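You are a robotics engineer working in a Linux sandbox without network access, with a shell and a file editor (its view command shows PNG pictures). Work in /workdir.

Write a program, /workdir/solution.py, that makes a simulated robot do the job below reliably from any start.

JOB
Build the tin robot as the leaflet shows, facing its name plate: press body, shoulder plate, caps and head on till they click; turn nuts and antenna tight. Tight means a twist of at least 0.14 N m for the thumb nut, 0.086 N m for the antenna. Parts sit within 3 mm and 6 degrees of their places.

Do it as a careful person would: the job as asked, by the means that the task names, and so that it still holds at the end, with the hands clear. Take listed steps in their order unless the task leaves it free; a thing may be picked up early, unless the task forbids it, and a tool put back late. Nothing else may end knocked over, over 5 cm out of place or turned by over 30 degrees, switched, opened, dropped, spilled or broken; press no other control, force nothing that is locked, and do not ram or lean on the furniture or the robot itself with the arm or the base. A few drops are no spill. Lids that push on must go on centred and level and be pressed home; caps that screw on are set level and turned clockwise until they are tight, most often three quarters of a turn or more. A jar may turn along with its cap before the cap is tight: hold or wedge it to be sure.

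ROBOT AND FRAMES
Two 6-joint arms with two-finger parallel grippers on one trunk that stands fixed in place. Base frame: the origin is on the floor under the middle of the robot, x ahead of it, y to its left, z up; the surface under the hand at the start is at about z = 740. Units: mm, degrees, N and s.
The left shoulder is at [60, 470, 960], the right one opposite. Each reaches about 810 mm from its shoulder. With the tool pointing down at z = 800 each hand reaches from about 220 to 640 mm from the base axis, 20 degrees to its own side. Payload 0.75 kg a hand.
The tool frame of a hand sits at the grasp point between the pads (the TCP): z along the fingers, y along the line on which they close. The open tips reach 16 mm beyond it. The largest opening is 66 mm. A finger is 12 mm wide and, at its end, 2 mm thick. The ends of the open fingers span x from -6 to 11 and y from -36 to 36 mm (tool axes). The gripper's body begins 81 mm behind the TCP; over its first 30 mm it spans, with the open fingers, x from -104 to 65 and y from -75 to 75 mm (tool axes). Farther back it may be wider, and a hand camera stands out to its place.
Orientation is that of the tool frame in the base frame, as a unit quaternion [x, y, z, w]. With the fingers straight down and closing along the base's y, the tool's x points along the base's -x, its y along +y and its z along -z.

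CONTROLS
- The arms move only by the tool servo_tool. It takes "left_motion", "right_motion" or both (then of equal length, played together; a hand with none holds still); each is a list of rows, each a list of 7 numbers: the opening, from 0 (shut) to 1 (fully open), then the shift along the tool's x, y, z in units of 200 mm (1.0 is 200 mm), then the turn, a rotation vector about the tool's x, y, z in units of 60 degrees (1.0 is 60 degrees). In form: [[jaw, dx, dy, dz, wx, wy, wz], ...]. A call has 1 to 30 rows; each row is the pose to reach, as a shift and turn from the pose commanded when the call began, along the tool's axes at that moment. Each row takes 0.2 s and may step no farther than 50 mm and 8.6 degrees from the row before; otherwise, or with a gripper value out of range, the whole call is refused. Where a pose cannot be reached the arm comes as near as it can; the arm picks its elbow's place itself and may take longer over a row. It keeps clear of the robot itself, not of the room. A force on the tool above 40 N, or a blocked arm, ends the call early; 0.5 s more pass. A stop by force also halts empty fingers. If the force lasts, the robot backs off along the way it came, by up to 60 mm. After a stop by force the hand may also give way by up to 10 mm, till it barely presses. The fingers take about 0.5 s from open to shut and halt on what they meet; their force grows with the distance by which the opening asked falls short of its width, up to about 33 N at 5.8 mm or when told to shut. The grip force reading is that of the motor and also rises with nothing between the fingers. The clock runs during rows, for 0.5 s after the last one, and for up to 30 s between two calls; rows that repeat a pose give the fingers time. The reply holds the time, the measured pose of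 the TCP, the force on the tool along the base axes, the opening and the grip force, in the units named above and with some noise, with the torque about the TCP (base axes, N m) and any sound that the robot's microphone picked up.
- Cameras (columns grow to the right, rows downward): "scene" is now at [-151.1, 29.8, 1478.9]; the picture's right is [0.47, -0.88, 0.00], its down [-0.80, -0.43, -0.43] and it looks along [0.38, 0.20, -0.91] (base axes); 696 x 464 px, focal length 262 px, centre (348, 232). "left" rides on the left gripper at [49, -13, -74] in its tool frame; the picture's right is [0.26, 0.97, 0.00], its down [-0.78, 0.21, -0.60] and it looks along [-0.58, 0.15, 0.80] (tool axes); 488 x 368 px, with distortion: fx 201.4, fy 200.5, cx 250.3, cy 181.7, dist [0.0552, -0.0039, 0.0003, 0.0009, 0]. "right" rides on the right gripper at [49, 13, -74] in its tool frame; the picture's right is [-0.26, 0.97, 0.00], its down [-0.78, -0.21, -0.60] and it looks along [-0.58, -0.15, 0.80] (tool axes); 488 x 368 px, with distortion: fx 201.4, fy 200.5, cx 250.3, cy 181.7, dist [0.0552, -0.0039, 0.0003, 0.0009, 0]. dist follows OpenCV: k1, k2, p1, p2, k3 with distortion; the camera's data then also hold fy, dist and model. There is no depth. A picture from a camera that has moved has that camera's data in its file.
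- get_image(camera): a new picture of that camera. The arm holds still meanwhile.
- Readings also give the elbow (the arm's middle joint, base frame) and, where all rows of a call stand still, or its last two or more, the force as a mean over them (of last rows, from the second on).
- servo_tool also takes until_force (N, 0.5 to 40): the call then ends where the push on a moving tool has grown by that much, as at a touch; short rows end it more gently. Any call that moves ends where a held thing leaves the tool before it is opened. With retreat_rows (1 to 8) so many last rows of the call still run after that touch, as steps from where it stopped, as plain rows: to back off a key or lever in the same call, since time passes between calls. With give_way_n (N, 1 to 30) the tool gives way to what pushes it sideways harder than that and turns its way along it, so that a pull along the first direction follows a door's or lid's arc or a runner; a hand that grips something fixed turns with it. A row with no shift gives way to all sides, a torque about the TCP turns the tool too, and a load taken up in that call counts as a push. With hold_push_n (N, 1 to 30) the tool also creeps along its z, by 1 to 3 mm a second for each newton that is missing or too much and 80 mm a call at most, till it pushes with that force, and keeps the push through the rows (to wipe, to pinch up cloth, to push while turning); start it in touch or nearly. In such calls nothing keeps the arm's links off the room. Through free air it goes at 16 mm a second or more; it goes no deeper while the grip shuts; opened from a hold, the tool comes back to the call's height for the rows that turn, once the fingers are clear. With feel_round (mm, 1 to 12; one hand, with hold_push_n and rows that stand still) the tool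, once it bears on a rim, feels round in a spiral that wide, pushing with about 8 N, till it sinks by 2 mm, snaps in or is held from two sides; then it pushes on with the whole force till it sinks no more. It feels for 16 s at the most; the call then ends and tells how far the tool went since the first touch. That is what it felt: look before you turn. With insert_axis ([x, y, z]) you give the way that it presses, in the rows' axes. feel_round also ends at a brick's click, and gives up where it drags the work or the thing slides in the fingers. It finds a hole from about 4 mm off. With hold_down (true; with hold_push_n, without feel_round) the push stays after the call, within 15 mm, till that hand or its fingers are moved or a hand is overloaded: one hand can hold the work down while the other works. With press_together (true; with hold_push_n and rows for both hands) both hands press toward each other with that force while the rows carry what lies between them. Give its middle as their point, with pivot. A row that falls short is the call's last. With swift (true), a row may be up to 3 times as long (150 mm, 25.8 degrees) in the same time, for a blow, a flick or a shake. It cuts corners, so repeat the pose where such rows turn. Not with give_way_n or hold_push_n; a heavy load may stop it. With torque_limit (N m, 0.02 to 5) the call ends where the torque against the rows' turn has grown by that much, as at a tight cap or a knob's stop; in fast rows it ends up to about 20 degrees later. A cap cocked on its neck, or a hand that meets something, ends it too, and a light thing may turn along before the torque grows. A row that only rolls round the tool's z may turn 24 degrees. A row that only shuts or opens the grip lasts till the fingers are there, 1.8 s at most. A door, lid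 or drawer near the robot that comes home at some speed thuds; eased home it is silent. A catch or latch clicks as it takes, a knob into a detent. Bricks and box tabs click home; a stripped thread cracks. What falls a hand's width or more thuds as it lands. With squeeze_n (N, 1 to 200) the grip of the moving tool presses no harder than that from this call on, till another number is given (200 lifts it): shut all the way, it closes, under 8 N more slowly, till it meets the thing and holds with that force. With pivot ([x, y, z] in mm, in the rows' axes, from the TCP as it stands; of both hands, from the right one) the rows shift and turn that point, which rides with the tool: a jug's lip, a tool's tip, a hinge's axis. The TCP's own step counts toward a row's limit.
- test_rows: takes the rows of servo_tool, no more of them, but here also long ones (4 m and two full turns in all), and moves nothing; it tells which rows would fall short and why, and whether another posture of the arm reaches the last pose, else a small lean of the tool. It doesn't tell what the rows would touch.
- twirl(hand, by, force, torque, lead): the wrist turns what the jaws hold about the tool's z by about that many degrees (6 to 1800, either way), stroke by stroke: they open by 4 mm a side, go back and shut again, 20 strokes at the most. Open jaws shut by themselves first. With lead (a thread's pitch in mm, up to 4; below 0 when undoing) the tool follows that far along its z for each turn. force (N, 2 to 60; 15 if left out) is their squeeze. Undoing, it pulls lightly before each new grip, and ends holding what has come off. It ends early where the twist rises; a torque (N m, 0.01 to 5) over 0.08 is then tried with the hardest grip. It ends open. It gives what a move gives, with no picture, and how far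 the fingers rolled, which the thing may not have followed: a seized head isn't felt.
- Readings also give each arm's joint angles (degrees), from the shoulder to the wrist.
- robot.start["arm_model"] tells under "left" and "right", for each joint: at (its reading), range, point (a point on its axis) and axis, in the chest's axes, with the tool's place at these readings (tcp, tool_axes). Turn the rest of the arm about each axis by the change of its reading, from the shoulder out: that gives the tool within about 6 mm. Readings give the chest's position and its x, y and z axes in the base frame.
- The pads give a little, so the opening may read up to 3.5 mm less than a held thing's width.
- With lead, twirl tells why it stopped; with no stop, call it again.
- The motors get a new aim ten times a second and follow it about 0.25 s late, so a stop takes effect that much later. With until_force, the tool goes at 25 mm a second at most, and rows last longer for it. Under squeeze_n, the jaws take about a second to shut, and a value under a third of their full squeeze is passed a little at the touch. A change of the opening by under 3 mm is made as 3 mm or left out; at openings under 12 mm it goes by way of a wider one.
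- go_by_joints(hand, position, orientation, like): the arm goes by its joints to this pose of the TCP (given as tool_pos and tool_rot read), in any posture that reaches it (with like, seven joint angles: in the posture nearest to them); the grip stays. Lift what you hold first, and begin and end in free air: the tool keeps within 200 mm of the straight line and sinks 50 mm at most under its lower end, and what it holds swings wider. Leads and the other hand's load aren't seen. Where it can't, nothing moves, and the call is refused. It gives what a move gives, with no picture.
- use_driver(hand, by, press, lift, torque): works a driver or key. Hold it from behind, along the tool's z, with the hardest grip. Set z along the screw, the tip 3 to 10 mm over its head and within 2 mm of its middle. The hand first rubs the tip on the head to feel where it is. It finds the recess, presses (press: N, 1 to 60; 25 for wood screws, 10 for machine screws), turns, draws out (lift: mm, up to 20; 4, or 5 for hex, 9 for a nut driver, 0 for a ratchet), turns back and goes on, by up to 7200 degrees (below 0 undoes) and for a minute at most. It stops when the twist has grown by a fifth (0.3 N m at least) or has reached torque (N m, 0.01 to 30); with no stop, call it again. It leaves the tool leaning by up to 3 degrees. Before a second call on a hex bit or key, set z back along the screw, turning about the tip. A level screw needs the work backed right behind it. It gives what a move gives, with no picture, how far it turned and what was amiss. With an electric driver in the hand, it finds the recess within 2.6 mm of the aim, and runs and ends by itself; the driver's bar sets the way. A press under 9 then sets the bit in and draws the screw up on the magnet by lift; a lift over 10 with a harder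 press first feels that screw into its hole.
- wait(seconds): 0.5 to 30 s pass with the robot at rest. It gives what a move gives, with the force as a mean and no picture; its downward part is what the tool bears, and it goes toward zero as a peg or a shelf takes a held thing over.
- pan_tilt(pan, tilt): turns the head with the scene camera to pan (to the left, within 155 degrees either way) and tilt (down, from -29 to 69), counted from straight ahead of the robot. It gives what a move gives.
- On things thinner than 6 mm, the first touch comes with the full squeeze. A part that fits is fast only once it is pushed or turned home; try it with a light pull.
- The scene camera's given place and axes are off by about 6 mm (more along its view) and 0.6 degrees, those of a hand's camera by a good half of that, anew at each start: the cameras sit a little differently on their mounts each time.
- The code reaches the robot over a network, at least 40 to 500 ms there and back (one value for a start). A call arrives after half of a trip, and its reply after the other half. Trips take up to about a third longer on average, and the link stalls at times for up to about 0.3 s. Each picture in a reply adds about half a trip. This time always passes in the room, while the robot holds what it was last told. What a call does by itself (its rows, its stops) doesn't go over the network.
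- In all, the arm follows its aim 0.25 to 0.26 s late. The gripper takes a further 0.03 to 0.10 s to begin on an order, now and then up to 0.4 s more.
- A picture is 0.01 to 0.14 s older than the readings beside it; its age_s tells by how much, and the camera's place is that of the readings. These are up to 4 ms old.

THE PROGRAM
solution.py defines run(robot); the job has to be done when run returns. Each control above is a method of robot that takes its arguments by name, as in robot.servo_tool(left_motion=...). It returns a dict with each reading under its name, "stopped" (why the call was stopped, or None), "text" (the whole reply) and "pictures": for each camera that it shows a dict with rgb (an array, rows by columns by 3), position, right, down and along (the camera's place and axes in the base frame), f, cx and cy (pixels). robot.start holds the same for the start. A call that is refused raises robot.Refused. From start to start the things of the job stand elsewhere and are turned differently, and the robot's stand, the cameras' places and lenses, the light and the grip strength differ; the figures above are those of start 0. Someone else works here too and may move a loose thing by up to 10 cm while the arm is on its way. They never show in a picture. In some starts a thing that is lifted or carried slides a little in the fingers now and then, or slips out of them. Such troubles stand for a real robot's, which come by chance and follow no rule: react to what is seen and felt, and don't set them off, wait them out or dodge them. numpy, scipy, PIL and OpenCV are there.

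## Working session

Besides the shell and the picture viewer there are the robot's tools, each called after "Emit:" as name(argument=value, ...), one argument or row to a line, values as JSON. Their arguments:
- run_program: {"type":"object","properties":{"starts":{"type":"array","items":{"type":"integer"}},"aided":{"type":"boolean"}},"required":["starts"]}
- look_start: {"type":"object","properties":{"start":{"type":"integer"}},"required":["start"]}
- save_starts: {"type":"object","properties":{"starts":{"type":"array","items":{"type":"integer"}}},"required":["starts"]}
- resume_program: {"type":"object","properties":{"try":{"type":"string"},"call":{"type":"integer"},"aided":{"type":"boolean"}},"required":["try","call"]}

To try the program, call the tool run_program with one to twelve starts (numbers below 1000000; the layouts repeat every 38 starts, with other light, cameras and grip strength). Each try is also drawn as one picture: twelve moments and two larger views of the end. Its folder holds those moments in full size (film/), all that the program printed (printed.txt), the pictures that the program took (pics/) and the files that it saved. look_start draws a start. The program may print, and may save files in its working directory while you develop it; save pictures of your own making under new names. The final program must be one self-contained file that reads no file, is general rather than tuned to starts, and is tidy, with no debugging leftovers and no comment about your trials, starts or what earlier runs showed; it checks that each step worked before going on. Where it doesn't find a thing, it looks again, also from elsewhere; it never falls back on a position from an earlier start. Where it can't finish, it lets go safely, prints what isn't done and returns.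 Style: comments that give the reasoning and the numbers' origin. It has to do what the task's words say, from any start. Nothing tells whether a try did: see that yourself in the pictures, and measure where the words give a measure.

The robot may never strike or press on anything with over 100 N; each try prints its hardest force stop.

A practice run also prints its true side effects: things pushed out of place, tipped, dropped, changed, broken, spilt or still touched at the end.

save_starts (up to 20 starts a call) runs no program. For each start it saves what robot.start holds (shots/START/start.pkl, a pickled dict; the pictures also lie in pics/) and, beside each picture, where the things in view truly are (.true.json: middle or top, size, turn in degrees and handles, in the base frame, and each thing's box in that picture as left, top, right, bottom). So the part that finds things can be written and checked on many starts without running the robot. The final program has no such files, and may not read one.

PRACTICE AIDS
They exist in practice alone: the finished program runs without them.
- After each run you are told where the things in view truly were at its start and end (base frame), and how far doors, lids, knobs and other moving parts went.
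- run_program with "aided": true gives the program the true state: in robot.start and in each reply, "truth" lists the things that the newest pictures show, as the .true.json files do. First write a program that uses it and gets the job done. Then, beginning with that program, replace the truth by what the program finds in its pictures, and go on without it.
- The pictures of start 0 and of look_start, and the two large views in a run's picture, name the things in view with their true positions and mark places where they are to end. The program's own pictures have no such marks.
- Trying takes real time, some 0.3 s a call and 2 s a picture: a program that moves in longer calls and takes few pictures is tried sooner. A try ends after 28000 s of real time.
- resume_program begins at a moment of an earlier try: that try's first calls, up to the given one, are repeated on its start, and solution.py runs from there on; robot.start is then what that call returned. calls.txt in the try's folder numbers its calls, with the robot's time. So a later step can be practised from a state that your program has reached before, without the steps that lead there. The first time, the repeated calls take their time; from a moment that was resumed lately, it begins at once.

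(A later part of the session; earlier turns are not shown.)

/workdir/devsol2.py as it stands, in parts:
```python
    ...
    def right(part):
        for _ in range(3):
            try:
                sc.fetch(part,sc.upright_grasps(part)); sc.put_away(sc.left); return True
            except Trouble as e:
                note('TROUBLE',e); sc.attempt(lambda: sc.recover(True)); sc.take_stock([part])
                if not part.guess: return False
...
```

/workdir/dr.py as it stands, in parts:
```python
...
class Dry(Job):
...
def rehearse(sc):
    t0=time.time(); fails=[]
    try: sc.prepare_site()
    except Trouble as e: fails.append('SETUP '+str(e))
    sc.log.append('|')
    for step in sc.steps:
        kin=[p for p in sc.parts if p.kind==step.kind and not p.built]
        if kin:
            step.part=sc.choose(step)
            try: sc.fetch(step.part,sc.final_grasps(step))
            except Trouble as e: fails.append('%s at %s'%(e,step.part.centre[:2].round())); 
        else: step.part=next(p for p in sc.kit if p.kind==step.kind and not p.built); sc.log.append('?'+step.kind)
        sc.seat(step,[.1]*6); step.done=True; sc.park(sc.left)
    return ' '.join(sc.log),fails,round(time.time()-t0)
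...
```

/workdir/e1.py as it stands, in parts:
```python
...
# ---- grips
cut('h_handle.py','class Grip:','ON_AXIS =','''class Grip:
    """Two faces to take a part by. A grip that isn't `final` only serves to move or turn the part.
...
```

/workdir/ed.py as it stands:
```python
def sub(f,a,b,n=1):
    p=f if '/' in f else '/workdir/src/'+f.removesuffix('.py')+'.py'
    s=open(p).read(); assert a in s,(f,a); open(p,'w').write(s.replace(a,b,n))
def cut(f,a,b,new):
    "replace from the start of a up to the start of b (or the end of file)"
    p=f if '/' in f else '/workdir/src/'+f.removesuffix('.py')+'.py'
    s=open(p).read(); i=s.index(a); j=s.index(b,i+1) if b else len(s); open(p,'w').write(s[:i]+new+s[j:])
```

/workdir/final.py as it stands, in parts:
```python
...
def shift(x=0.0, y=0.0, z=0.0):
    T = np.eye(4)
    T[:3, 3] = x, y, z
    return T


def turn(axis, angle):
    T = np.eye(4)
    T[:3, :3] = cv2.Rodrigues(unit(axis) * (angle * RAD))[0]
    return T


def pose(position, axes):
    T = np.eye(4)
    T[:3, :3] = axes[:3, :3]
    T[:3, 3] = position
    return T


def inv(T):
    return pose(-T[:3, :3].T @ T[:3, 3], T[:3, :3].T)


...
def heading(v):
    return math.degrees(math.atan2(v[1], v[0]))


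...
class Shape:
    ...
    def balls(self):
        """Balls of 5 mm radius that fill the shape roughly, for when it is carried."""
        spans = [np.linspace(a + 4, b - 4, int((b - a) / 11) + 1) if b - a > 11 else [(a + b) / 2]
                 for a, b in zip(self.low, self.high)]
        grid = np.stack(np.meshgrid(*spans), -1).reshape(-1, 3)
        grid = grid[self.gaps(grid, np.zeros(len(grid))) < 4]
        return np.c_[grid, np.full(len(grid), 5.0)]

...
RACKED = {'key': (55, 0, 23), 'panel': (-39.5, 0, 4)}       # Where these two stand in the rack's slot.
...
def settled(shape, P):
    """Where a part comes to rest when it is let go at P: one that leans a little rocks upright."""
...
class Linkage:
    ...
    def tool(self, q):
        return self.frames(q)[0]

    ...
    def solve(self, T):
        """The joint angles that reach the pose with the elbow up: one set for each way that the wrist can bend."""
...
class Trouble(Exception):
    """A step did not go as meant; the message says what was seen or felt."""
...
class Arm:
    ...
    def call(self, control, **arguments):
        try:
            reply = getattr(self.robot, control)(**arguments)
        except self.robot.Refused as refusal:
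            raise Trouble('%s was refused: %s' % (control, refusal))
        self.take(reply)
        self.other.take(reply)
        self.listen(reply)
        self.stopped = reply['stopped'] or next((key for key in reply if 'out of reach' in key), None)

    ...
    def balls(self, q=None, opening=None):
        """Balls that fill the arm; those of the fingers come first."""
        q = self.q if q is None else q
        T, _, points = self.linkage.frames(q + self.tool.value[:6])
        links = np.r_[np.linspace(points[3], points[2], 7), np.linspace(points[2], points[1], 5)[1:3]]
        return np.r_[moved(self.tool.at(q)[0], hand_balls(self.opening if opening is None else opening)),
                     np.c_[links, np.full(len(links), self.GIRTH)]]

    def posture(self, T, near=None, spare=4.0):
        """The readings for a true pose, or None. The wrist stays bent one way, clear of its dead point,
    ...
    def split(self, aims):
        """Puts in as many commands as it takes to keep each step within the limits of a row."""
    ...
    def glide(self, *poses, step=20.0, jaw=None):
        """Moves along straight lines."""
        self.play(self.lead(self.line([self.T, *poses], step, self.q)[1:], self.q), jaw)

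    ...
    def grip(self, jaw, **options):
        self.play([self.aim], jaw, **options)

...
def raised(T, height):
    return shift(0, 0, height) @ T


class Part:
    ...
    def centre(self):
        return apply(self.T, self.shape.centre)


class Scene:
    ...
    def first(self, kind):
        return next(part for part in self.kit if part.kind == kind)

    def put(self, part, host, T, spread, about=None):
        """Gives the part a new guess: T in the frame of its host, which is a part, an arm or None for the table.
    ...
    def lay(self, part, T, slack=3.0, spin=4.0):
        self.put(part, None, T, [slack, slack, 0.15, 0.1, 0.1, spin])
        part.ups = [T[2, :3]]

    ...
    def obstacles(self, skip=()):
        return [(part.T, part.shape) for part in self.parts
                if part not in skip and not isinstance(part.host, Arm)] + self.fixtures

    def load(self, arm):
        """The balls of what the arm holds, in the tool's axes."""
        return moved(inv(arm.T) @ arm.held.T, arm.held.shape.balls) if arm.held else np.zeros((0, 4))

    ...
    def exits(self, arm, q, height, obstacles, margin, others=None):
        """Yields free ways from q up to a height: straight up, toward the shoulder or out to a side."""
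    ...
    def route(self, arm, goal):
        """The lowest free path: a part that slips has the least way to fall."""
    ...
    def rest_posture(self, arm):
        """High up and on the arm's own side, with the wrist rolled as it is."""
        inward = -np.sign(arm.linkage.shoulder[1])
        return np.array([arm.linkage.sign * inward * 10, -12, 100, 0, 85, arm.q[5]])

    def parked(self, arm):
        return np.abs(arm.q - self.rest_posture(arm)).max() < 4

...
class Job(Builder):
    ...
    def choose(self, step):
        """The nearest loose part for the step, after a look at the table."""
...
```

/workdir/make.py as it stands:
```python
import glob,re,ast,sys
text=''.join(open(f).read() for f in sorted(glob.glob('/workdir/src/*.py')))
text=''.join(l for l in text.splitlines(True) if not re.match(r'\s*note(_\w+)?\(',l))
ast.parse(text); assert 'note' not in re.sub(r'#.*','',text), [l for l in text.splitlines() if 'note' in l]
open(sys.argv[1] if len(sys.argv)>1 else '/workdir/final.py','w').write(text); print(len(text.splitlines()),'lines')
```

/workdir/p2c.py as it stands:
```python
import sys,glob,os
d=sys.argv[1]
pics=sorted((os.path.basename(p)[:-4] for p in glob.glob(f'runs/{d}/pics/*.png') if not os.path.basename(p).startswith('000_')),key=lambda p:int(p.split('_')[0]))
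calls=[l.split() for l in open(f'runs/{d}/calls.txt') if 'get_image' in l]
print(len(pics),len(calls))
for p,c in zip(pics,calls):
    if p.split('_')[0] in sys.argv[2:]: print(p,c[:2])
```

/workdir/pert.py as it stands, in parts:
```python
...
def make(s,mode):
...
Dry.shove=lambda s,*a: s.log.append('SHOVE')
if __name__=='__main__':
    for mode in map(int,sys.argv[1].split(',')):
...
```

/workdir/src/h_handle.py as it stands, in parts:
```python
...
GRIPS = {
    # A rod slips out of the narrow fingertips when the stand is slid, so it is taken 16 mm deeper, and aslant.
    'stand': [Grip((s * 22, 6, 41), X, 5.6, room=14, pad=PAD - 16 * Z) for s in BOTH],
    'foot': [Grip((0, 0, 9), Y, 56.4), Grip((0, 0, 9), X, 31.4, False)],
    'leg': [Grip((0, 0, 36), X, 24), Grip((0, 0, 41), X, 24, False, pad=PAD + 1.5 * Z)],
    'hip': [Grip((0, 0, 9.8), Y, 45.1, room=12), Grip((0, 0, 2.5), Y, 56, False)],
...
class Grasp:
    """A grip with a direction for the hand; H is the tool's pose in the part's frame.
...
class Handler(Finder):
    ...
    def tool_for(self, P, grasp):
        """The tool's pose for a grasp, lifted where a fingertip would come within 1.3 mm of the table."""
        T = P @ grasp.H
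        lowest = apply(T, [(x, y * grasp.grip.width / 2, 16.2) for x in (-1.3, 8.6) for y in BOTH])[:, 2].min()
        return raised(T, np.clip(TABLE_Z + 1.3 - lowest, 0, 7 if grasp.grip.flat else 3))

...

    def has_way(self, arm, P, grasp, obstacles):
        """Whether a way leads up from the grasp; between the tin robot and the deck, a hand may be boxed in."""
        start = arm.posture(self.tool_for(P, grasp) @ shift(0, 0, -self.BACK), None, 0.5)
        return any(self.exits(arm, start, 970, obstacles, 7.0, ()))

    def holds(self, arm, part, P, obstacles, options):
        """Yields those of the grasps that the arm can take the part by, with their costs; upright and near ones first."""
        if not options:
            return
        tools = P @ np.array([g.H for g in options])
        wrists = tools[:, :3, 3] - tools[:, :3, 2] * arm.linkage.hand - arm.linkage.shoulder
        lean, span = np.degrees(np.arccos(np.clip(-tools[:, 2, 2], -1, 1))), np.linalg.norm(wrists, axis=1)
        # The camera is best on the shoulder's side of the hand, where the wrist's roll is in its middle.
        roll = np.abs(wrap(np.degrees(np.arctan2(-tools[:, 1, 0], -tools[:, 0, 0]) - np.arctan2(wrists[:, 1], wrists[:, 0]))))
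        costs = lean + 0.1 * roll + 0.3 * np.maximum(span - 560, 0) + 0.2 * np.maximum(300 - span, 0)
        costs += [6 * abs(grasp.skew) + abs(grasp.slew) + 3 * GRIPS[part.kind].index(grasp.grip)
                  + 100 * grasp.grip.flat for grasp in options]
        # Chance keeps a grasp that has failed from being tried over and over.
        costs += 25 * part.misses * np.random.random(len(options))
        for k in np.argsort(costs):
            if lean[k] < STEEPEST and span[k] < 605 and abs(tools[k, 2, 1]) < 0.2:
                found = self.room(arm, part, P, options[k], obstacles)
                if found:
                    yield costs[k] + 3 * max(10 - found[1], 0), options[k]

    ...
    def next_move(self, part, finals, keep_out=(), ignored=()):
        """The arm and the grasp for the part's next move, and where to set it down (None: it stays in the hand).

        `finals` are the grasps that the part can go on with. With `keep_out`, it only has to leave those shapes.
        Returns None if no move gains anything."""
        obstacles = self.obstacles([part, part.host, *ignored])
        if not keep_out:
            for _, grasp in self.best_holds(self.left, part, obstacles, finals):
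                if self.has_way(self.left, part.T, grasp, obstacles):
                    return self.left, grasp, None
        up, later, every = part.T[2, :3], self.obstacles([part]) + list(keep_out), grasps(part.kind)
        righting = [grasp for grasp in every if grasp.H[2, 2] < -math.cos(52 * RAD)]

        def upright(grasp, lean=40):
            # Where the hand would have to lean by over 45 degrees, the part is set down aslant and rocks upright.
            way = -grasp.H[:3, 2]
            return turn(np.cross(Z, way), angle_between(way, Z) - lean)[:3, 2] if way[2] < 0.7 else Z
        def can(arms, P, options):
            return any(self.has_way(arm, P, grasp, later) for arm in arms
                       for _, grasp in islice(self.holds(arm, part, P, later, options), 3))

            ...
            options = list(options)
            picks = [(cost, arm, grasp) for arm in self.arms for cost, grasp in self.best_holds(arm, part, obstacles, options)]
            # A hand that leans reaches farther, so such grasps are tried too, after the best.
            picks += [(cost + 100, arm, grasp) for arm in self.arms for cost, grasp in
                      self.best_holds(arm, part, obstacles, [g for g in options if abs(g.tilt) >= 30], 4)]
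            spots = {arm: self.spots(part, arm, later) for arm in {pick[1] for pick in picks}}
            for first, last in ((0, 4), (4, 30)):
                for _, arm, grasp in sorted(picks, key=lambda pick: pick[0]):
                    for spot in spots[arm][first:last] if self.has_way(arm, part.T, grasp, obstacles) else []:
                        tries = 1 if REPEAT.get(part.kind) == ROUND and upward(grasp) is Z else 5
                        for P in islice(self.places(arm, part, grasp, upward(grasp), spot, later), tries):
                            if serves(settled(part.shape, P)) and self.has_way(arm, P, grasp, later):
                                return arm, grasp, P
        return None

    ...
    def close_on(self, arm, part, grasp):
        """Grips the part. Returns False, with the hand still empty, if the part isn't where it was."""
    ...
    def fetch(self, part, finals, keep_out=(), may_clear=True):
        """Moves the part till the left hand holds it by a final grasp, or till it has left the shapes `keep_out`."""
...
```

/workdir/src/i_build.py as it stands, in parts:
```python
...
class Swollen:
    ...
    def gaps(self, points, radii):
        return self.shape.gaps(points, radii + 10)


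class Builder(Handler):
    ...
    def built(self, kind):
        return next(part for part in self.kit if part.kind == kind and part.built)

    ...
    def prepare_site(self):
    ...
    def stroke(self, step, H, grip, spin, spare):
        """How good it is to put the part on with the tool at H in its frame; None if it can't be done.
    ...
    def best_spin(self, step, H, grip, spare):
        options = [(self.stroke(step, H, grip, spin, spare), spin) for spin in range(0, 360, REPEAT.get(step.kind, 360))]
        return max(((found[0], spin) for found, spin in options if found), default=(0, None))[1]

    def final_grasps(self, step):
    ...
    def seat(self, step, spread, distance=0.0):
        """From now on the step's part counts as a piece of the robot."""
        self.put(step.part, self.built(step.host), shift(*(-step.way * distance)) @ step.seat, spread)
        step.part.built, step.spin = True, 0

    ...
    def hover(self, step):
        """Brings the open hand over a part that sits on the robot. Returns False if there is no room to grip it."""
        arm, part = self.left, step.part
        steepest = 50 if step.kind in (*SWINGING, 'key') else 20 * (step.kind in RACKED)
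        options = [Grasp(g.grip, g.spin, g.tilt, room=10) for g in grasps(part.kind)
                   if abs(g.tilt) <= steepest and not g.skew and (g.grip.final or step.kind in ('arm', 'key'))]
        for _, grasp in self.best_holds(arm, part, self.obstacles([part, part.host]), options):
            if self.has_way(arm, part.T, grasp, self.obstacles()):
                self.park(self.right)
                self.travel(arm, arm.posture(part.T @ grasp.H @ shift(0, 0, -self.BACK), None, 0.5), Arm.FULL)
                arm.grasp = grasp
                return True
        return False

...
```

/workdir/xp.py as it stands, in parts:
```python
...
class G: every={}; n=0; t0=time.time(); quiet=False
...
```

View /workdir/m1.png

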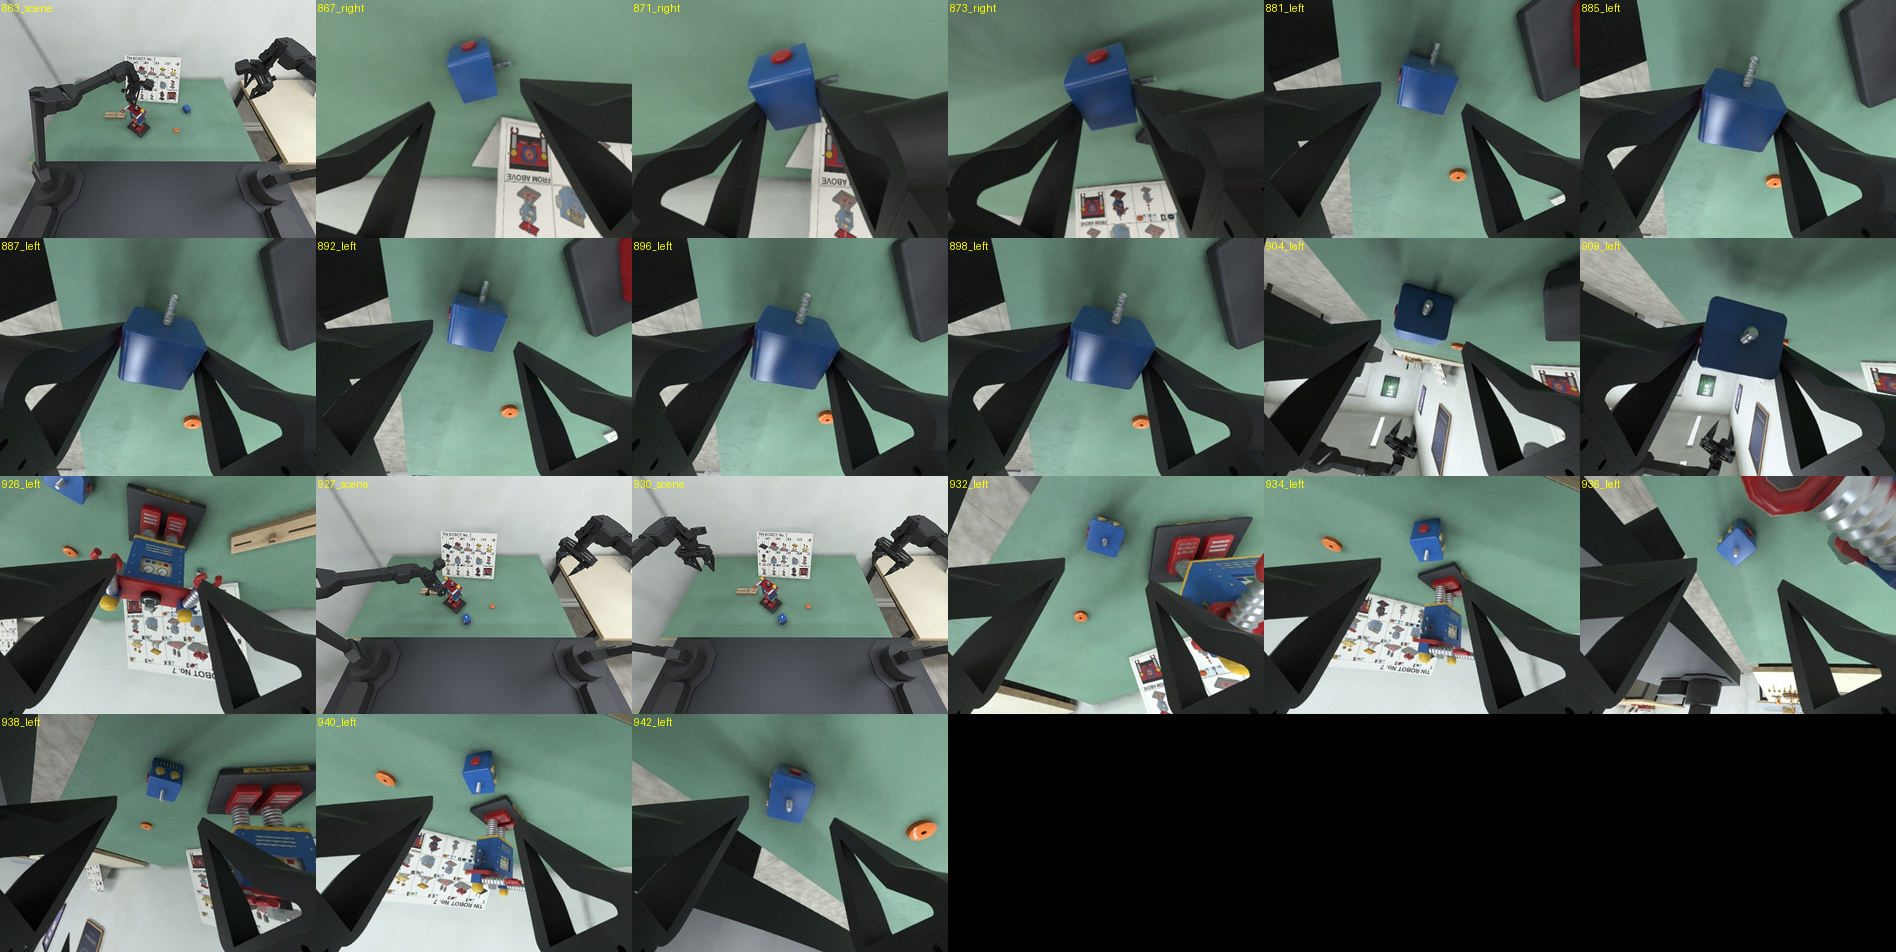

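```bash
cd /workdir && cat > pert3.py <<'EOF'
# dry runs that also check the paths with a part in the hand
from pert import *
old=Job.drag_stand
def drag(s,site):
    old(s,site); st=s.built('stand'); s.lay(st,st.T@turn(Z,s.rng.uniform(-60,60)))
Dry.drag_stand=drag
def travel(s,arm,goal,jaw=None):
    if goal is None: raise Trouble('out of reach')
    if s.route(arm,goal) is None:
        s.bad.append('%s %s %s from %d to %d'%(arm.side,'with '+arm.held.kind if arm.held else 'empty',arm.T[:3,3].round(),
            *[any(s.exits(arm,q,970,s.obstacles(),7.,())) for q in (arm.q,goal)]))
    arm.tool.q=goal
def pick(s,arm,part,g):
    s.close_on(arm,part,g); arm.grasp=g; arm.opening=g.grip.width; arm.jaw=0
    s.put(part,arm,inv(arm.T)@part.T,[.1]*6); arm.glide(raised(arm.T,30)); return True
def set_down(s,arm,P):
    part=arm.held; s.park(arm.other); s.log.append(part.kind[:3]+arm.side[0])
    T=P@inv(part.T)@arm.T; s.travel(arm,arm.posture(raised(T,25),None,.5))
    s.lay(part,settled(part.shape,P)); arm.opening=arm.jaw=arm.grasp.gape
    q=arm.posture(T@shift(0,0,-s.BACK),None,.5)
    if q is not None: arm.tool.q=q
def park(s,arm):
    if not s.parked(arm) and hasattr(s,'bad'): s.travel(arm,s.rest_posture(arm))
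    arm.tool.q=s.rest_posture(arm)
Dry.travel,Dry.pick,Dry.set_down,Dry.park=travel,pick,set_down,park
Dry.rake=lambda s,*a: s.log.append('RAKE')
def rehearse(sc,first=0):
    t0=time.time(); fails=[]
    try:
        if not first: sc.prepare_site()
    except Trouble as e: fails.append('SETUP '+str(e))
    for step in sc.steps[first:]:
        if any(p.kind==step.kind and not p.built for p in sc.parts):
            step.part=sc.choose(step)
            try:
                sc.fetch(step.part,sc.final_grasps(step))
                if step.kind not in RACKED:
                    a=sc.left; H=inv(step.part.T)@a.T; sp=sc.best_spin(step,H,a.grasp.grip,.5)
                    sc.travel(a,sc.stroke(step,H,a.grasp.grip,sp,.5)[1])
            except Trouble as e: fails.append('%s at %s'%(e,step.part.centre[:2].round()))
        else: step.part=next(p for p in sc.kit if p.kind==step.kind and not p.built)
        sc.seat(step,[.1]*6); step.done=True; sc.left.tool.q=sc.rest_posture(sc.left); sc.left.opening=sc.left.jaw=40
    return ' '.join(sc.log[-7:]),fails,round(time.time()-t0),sc.bad
if __name__=='__main__':
  if sys.argv[1]=='head':
    for k in map(int,sys.argv[2:]):
        rng=np.random.default_rng(k); sc=load('091_start3808/ck_811.pkl'); sc.__class__=Dry; sc.log=[]
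        for a in sc.arms: sc.park(a)
        sc.bad=[]; T=shift(440,148,740)@turn(Z,-127) if k==0 else shift(*(np.array([430,170])+rng.uniform(-25,25,2)),740)@turn(Z,rng.uniform(-160,-70))
        sc.lay(sc.built('stand'),T); print(k,T[:2,3].round(),round(heading(T[:3,0])),*rehearse(sc,17),flush=True)
  else:
    for mode in map(int,sys.argv[1].split(',')):
        for s in map(int,sys.argv[2:]):
            if s in (13,15,21): continue
            try:
                sc=make(s,mode); sc.rng=np.random.default_rng(s*100+mode); sc.bad=[]
                print(s,mode,*rehearse(sc),flush=True)
            except Exception as e: import traceback; print(s,mode,'EXC',traceback.format_exc()[-300:].replace('\n',' '),flush=True)
EOF
sed -i 's/^if __name__==.__main__.:$/G.quiet=True\nif __name__=="__main__":/' pert3.py
(timeout 240 python pert3.py head $(seq 0 2 40) > p1.txt &  timeout 240 python pert3.py head $(seq 1 2 40) > p2.txt; wait); cat p1.txt p2.txt | cut -c1-220
```

```text
0 [440. 148.] -127 hear hear cror antl antl [] 12 []
2 [418. 160.] -87 hear heal cror antl antl [] 10 []
4 [452. 171.] -72 hear heal cror antl antl [] 14 []
6 [432. 162.] -127 hear hear cror antl antl [] 11 []
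8 [421. 194.] -131 hear hear cror antl antl [] 7 []
10 [453. 155.] -85 hear heal cror antl antl [] 12 []
12 [418. 192.] -143 hear hear cror antl antl [] 9 []
14 [447. 163.] -97 hear heal cror antl antl [] 12 []
16 [433. 167.] -152 hear hear cror antl antl [] 9 []
18 [425. 181.] -135 hear hear cror antl antl [] 10 []
20 [419. 168.] -149 hear heal cror antl antl [] 11 []
22 [423. 155.] -152 hear hear cror antl antl [] 11 []
24 [422. 165.] -108 hear heal cror antl antl [] 11 []
26 [430. 157.] -154 hear hear cror antl antl [] 9 []
28 [448. 189.] -91 hear heal cror antl antr [] 14 []
30 [417. 166.] -152 hear heal cror antl antl [] 9 []
32 [413. 174.] -126 hear hear cror antl antl [] 12 []
34 [405. 189.] -138 hear heal cror antl antl [] 9 []
36 [414. 165.] -80 hear heal cror antl antl [] 9 []
38 [429. 157.] -95 hear heal cror antl antl [] 10 []
40 [441. 180.] -75 hear hear cror antl antl [] 10 []
1 [431. 193.] -147 hear hear cror antl antl [] 8 []
3 [409. 157.] -88 hear heal cror antl antl [] 18 ['left empty [ 380.  401. 1079.] from 1 to 0']
5 [445. 185.] -114 hear heal cror antl antl [] 9 []
7 [436. 190.] -90 hear heal cror antl antr [] 17 []
9 [449. 159.] -106 hear heal cror antl antl [] 18 []
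11 [411. 170.] -106 hear heal cror antl antl [] 10 []
13 [448. 188.] -87 hear heal cror antl antl [] 13 []
15 [440. 186.] -129 hear heal cror antl antl [] 9 []
17 [447. 153.] -110 hear heal cror antl antl [] 19 []
19 [426. 191.] -135 hear hear cror antl antl [] 7 []
21 [444. 175.] -96 hear heal cror antl antl [] 11 []
23 [440. 177.] -148 hear hear cror antl antl [] 9 []
25 [413. 145.] -141 hear heal cror antl antl [] 13 []
27 [440. 161.] -149 hear hear cror antl antl [] 10 []
29 [408. 170.] -113 hear heal cror antl antl [] 11 []
31 [450. 148.] -99 hear heal cror antl antl [] 22 []
33 [427. 173.] -78 hear hear cror antl antl [] 10 []
35 [422. 168.] -76 hear heal cror antl antl [] 9 []
37 [440. 178.] -154 hear hear cror antl antl [] 7 []
39 [430. 172.] -148 hear hear cror antl antl [] 9 []
```

```bash
cd /workdir && sed -n '/^86[0-9] /,/^9[01][0-9] /p' runs/092_start274/calls.txt | tr '\n' ';' | cut -c1-1500; echo; sed -n '/^88[0-9] /,/^905 /p' runs/092_start274/calls.txt | tr '\n' ';' | cut -c1-900; echo; python p2c.py 092_start274 904 909 926; cat > /tmp/a3.py <<'EOF'
import sys; sys.path.insert(0,'/workdir')
from xp import *
G.quiet=True
sc=load('091_start3808/ck_811.pkl'); arm=sc.left
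for n in (881,885,887,892,896,898,904,909):
    j=json.load(open('/workdir/runs/092_start274/pics/%d_left.json'%n))
    C=pose(j['position'],np.c_[j['right'],j['down'],j['along']]); T=C@inv(arm.told_mount)
    print(n,T[:3,3],T[:3,2],T[:3,0],arm.linkage.solve(T)[0])
EOF
python /tmp/a3.py
```

```text
860 1464.9 s servo_tool;861 1476.1 s servo_tool;862 1477.0 s servo_tool;863 1478.1 s servo_tool;864 1479.0 s servo_tool;865 1479.9 s servo_tool;866 1480.7 s servo_tool;867 1481.6 s servo_tool;868 1482.7 s servo_tool;869 1483.8 s servo_tool;870 1485.0 s servo_tool;871 1486.5 s servo_tool;872 1487.4 s go_by_joints;873 1491.5 s servo_tool;874 1491.7 s get_image;875 1492.5 s get_image;876 1494.8 s servo_tool;877 1496.0 s pan_tilt;878 1496.1 s get_image;879 1501.7 s servo_tool;880 1501.9 s get_image;881 1507.8 s servo_tool;882 1508.0 s get_image;883 1515.4 s servo_tool;884 1515.6 s get_image;885 1521.0 s servo_tool;886 1521.3 s get_image;887 1527.4 s servo_tool;888 1527.6 s get_image;889 1533.7 s servo_tool;890 1533.9 s get_image;891 1536.3 s servo_tool;892 1537.9 s servo_tool;893 1539.2 s servo_tool;894 1539.3 s get_image;895 1545.2 s servo_tool;896 1545.3 s get_image;897 1547.7 s servo_tool;898 1553.5 s servo_tool;899 1553.8 s get_image;900 1554.0 s get_image;

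880 1501.9 s get_image;881 1507.8 s servo_tool;882 1508.0 s get_image;883 1515.4 s servo_tool;884 1515.6 s get_image;885 1521.0 s servo_tool;886 1521.3 s get_image;887 1527.4 s servo_tool;888 1527.6 s get_image;889 1533.7 s servo_tool;890 1533.9 s get_image;891 1536.3 s servo_tool;892 1537.9 s servo_tool;893 1539.2 s servo_tool;894 1539.3 s get_image;895 1545.2 s servo_tool;896 1545.3 s get_image;897 1547.7 s servo_tool;898 1553.5 s servo_tool;899 1553.8 s get_image;900 1554.0 s get_image;901 1556.8 s servo_tool;902 1558.1 s servo_tool;903 1559.2 s servo_tool;904 1559.4 s get_image;905 1559.7 s get_image;

338 338
904_left ['853', '1431.2']
909_left ['857', '1437.2']
926_left ['874', '1491.7']
881 [305.3   50.83 811.39] [ 0.05  0.04 -1.  ] [0.08 1.   0.04] [ 61.15  37.19  83.3   -4.17  60.08 -31.27]
885 [306.79  51.47 798.95] [ 0.05  0.04 -1.  ] [0.08 1.   0.04] [ 60.86  38.46  83.66  -3.95  58.4  -31.84]
887 [311.15  53.75 791.27] [ 0.04  0.02 -1.  ] [0.08 1.   0.03] [ 60.04  39.02  84.3   -3.33  56.66 -32.9 ]
892 [308.39  51.25 812.9 ] [ 0.05  0.04 -1.  ] [0.09 0.99 0.04] [ 60.84  37.09  83.15  -4.27  60.08 -32.51]
896 [307.53  49.26 799.81] [ 0.05  0.03 -1.  ] [0.09 1.   0.04] [ 60.96  38.54  83.31  -4.1   58.3  -32.05]
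898 [310.96  53.74 792.04] [ 0.05  0.03 -1.  ] [0.09 1.   0.03] [ 60.17  38.96  84.25  -3.66  56.85 -33.01]
904 [293.96  93.27 793.69] [-0.04 -0.75 -0.66] [ 0.11  0.66 -0.75] [ 43.2   28.85 124.23 -77.57 -35.94  32.42]
909 [294.9   56.07 796.04] [-0.03 -0.75 -0.66] [ 0.11  0.65 -0.75] [ 47.57  31.02 118.68 -76.08 -33.1   35.41]
```

```bash
cd /workdir && cat > /tmp/a4.py <<'EOF'
import sys; sys.path.insert(0,'/workdir'); import os; os.chdir('/workdir')
from pert3 import *
for k in range(8):
    sc=load('091_start3808/ck_811.pkl'); arm=sc.left; sc.lay(sc.built('stand'),shift(440,148,740)@turn(Z,-127))
    arm.tool.value=np.array(TOOLS[k%len(TOOLS)][0]); sc.right.tool.q=sc.rest_posture(sc.right)
    q0=np.array([43.2,28.85,124.23,102.43,35.94,-147.58]); q=np.array([47.57,31.02,118.68,103.92,33.1,-144.59])
    arm.tool.q=q; head=sc.first('head'); g=Grasp(GRIPS['head'][1],180,50)
    obs=sc.obstacles([head]); arm.opening=66
    e0=[len(list(sc.exits(arm,q0,h,obs,7.,()))) for h in (815,860,910,970,1040)]
    e1=[len(list(sc.exits(arm,q,h,obs,7.,()))) for h in (815,860,910,970,1040)]
    sc.put(head,arm,inv(g.H),[.1]*6); arm.opening=53; arm.jaw=0
    e2=[len(list(sc.exits(arm,q,h,obs,7.))) for h in (815,860,910,970,1040)]
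    print(k,arm.T[:3,3],'pre',e0,'lifted',e1,'loaded',e2,'gap',sc.gaps(arm,arm.balls(q),obs).min().round(1), arm.posture(arm.T,q,1.0) is not None)
EOF
python /tmp/a4.py
```

```text
0 [294.07  57.04 793.69] pre [1, 1, 1, 1, 0] lifted [0, 0, 0, 0, 0] loaded [1, 0, 0, 0, 0] gap 6.6 True
1 [287.04  58.82 790.92] pre [1, 1, 1, 1, 0] lifted [0, 1, 0, 0, 0] loaded [2, 1, 0, 0, 0] gap 10.8 True
2 [299.67  54.09 802.08] pre [1, 1, 1, 1, 0] lifted [0, 0, 0, 0, 0] loaded [1, 0, 0, 0, 0] gap 3.0 True
3 [303.67  59.74 800.06] pre [1, 1, 1, 1, 0] lifted [0, 0, 0, 0, 0] loaded [1, 0, 0, 0, 0] gap 1.2 True
4 [287.01  60.47 793.97] pre [1, 1, 1, 1, 0] lifted [0, 1, 0, 0, 0] loaded [2, 1, 0, 0, 0] gap 8.0 True
5 [287.12  56.21 796.27] pre [1, 1, 1, 1, 0] lifted [0, 1, 0, 0, 0] loaded [2, 1, 0, 0, 0] gap 8.2 True
6 [285.08  52.94 801.66] pre [1, 1, 1, 1, 0] lifted [0, 1, 1, 0, 0] loaded [1, 1, 0, 0, 0] gap 7.1 True
7 [290.49  59.7  793.13] pre [1, 1, 1, 1, 0] lifted [0, 0, 0, 0, 0] loaded [2, 0, 0, 0, 0] gap 7.2 True
```

```bash
cd /workdir && cat > /tmp/edit.py <<'EOF'
import sys; sys.path.insert(0,'/workdir')
from ed import *
cut('h_handle','    def has_way(self','    def holds(self','''    def has_way(self, arm, part, P, grasp, obstacles):
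        """Whether ways lead up from where the grasp begins and, for a loose part, from where it is lifted to.

        Between the tin robot and the deck, a hand may be boxed in."""
        T = self.tool_for(P, grasp)
        ends = [(T @ shift(0, 0, -self.BACK), [*obstacles, (P, part.shape)])] + [(raised(T, 30), obstacles)] * (not part.built)
        return all(any(self.exits(arm, arm.posture(end, None, 0.5), 970, around, 7.0, ())) for end, around in ends)

''')
sub('h_handle','self.has_way(self.left, part.T, grasp, obstacles)','self.has_way(self.left, part, part.T, grasp, obstacles)')
sub('h_handle','self.has_way(arm, P, grasp, later)','self.has_way(arm, part, P, grasp, later)',2)
sub('h_handle','self.has_way(arm, part.T, grasp, obstacles)','self.has_way(arm, part, part.T, grasp, obstacles)')
sub('i_build','self.has_way(arm, part.T, grasp, self.obstacles())','self.has_way(arm, part, part.T, grasp, self.obstacles([part]))')
sub('/workdir/pert3.py',"Dry.rake=","""def hw(s,*a):
    r=Job.has_way(s,*a); s.denied=getattr(s,'denied',0)+(not r); return r
Dry.has_way=hw
Dry.rake=""")
sub('/workdir/pert3.py',"round(time.time()-t0),sc.bad","round(time.time()-t0),sc.bad,'denied',getattr(sc,'denied',0)")
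EOF
python /tmp/edit.py; grep -n "has_way" src/*.py
(timeout 200 python pert3.py head $(seq 0 2 40) > p1.txt &  timeout 200 python pert3.py head $(seq 1 2 40) > p2.txt; wait); cat p1.txt p2.txt | cut -c1-220 | grep -v "\[\] [0-9]* \[\] denied 0"; cat p1.txt p2.txt | wc -l
```

```text
src/h_handle.py:115:    def has_way(self, arm, part, P, grasp, obstacles):
src/h_handle.py:194:                if self.has_way(self.left, part, part.T, grasp, obstacles):
src/h_handle.py:205:            return any(self.has_way(arm, part, P, grasp, later) for arm in arms
src/h_handle.py:235:                    for spot in spots[arm][first:last] if self.has_way(arm, part, part.T, grasp, obstacles) else []:
src/h_handle.py:238:                            if serves(settled(part.shape, P)) and self.has_way(arm, part, P, grasp, later):
src/i_build.py:489:            if self.has_way(arm, part, part.T, grasp, self.obstacles([part])):
2 [418. 160.] -87 hear heal cror antl antl [] 15 [] denied 4
4 [452. 171.] -72 hear heal cror antl antl [] 14 [] denied 1
14 [447. 163.] -97 hear heal cror antl antl [] 13 [] denied 2
3 [409. 157.] -88 hear hear cror antl antl [] 13 [] denied 2
17 [447. 153.] -110 hear heal cror antl antl [] 24 [] denied 3
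31
```

```bash
cd /workdir && (timeout 570 python pert3.py 7 $(seq 0 2 37) > p1.txt &  timeout 570 python pert3.py 7 $(seq 1 2 37) > p2.txt; wait); cat p1.txt p2.txt | cut -c1-260 | grep -v "\[\] [0-9]* \[\] denied 0"; cat p1.txt p2.txt | wc -l
```

```text
0 7 armr capr capr heal cror antr antr [] 38 [] denied 1
18 7 capr capr rinr hear hear cror RAKE ['SETUP no hand can get at the antenna', 'no hand can get at the antenna at [ 717. -225.]'] 32 [] denied 0
35 7 shor armr armr hear crol antr antr [] 41 [] denied 1
29
```

```bash
cd /workdir && python make.py && python -c "import final" && cp final.py solution.py && cp final.py fallback6.py && cp -r src src_bak19 && diff fallback5.py fallback6.py
```

```text
3287 lines
2028,2031c2028,2034
<     def has_way(self, arm, P, grasp, obstacles):
<         """Whether a way leads up from the grasp; between the tin robot and the deck, a hand may be boxed in."""
<         start = arm.posture(self.tool_for(P, grasp) @ shift(0, 0, -self.BACK), None, 0.5)
<         return any(self.exits(arm, start, 970, obstacles, 7.0, ()))
---
>     def has_way(self, arm, part, P, grasp, obstacles):
>         """Whether ways lead up from where the grasp begins and, for a loose part, from where it is lifted to.
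> 
>         Between the tin robot and the deck, a hand may be boxed in."""
>         T = self.tool_for(P, grasp)
>         ends = [(T @ shift(0, 0, -self.BACK), [*obstacles, (P, part.shape)])] + [(raised(T, 30), obstacles)] * (not part.built)
>         return all(any(self.exits(arm, arm.posture(end, None, 0.5), 970, around, 7.0, ())) for end, around in ends)
2104c2107
<                 if self.has_way(self.left, part.T, grasp, obstacles):
---
>                 if self.has_way(self.left, part, part.T, grasp, obstacles):
2115c2118
<             return any(self.has_way(arm, P, grasp, later) for arm in arms
---
>             return any(self.has_way(arm, part, P, grasp, later) for arm in arms
2145c2148
<                     for spot in spots[arm][first:last] if self.has_way(arm, part.T, grasp, obstacles) else []:
---
>                     for spot in spots[arm][first:last] if self.has_way(arm, part, part.T, grasp, obstacles) else []:
2148c2151
<                             if serves(settled(part.shape, P)) and self.has_way(arm, P, grasp, later):
---
>                             if serves(settled(part.shape, P)) and self.has_way(arm, part, P, grasp, later):
2914c2917
<             if self.has_way(arm, part.T, grasp, self.obstacles()):
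---
>             if self.has_way(arm, part, part.T, grasp, self.obstacles([part])):
```

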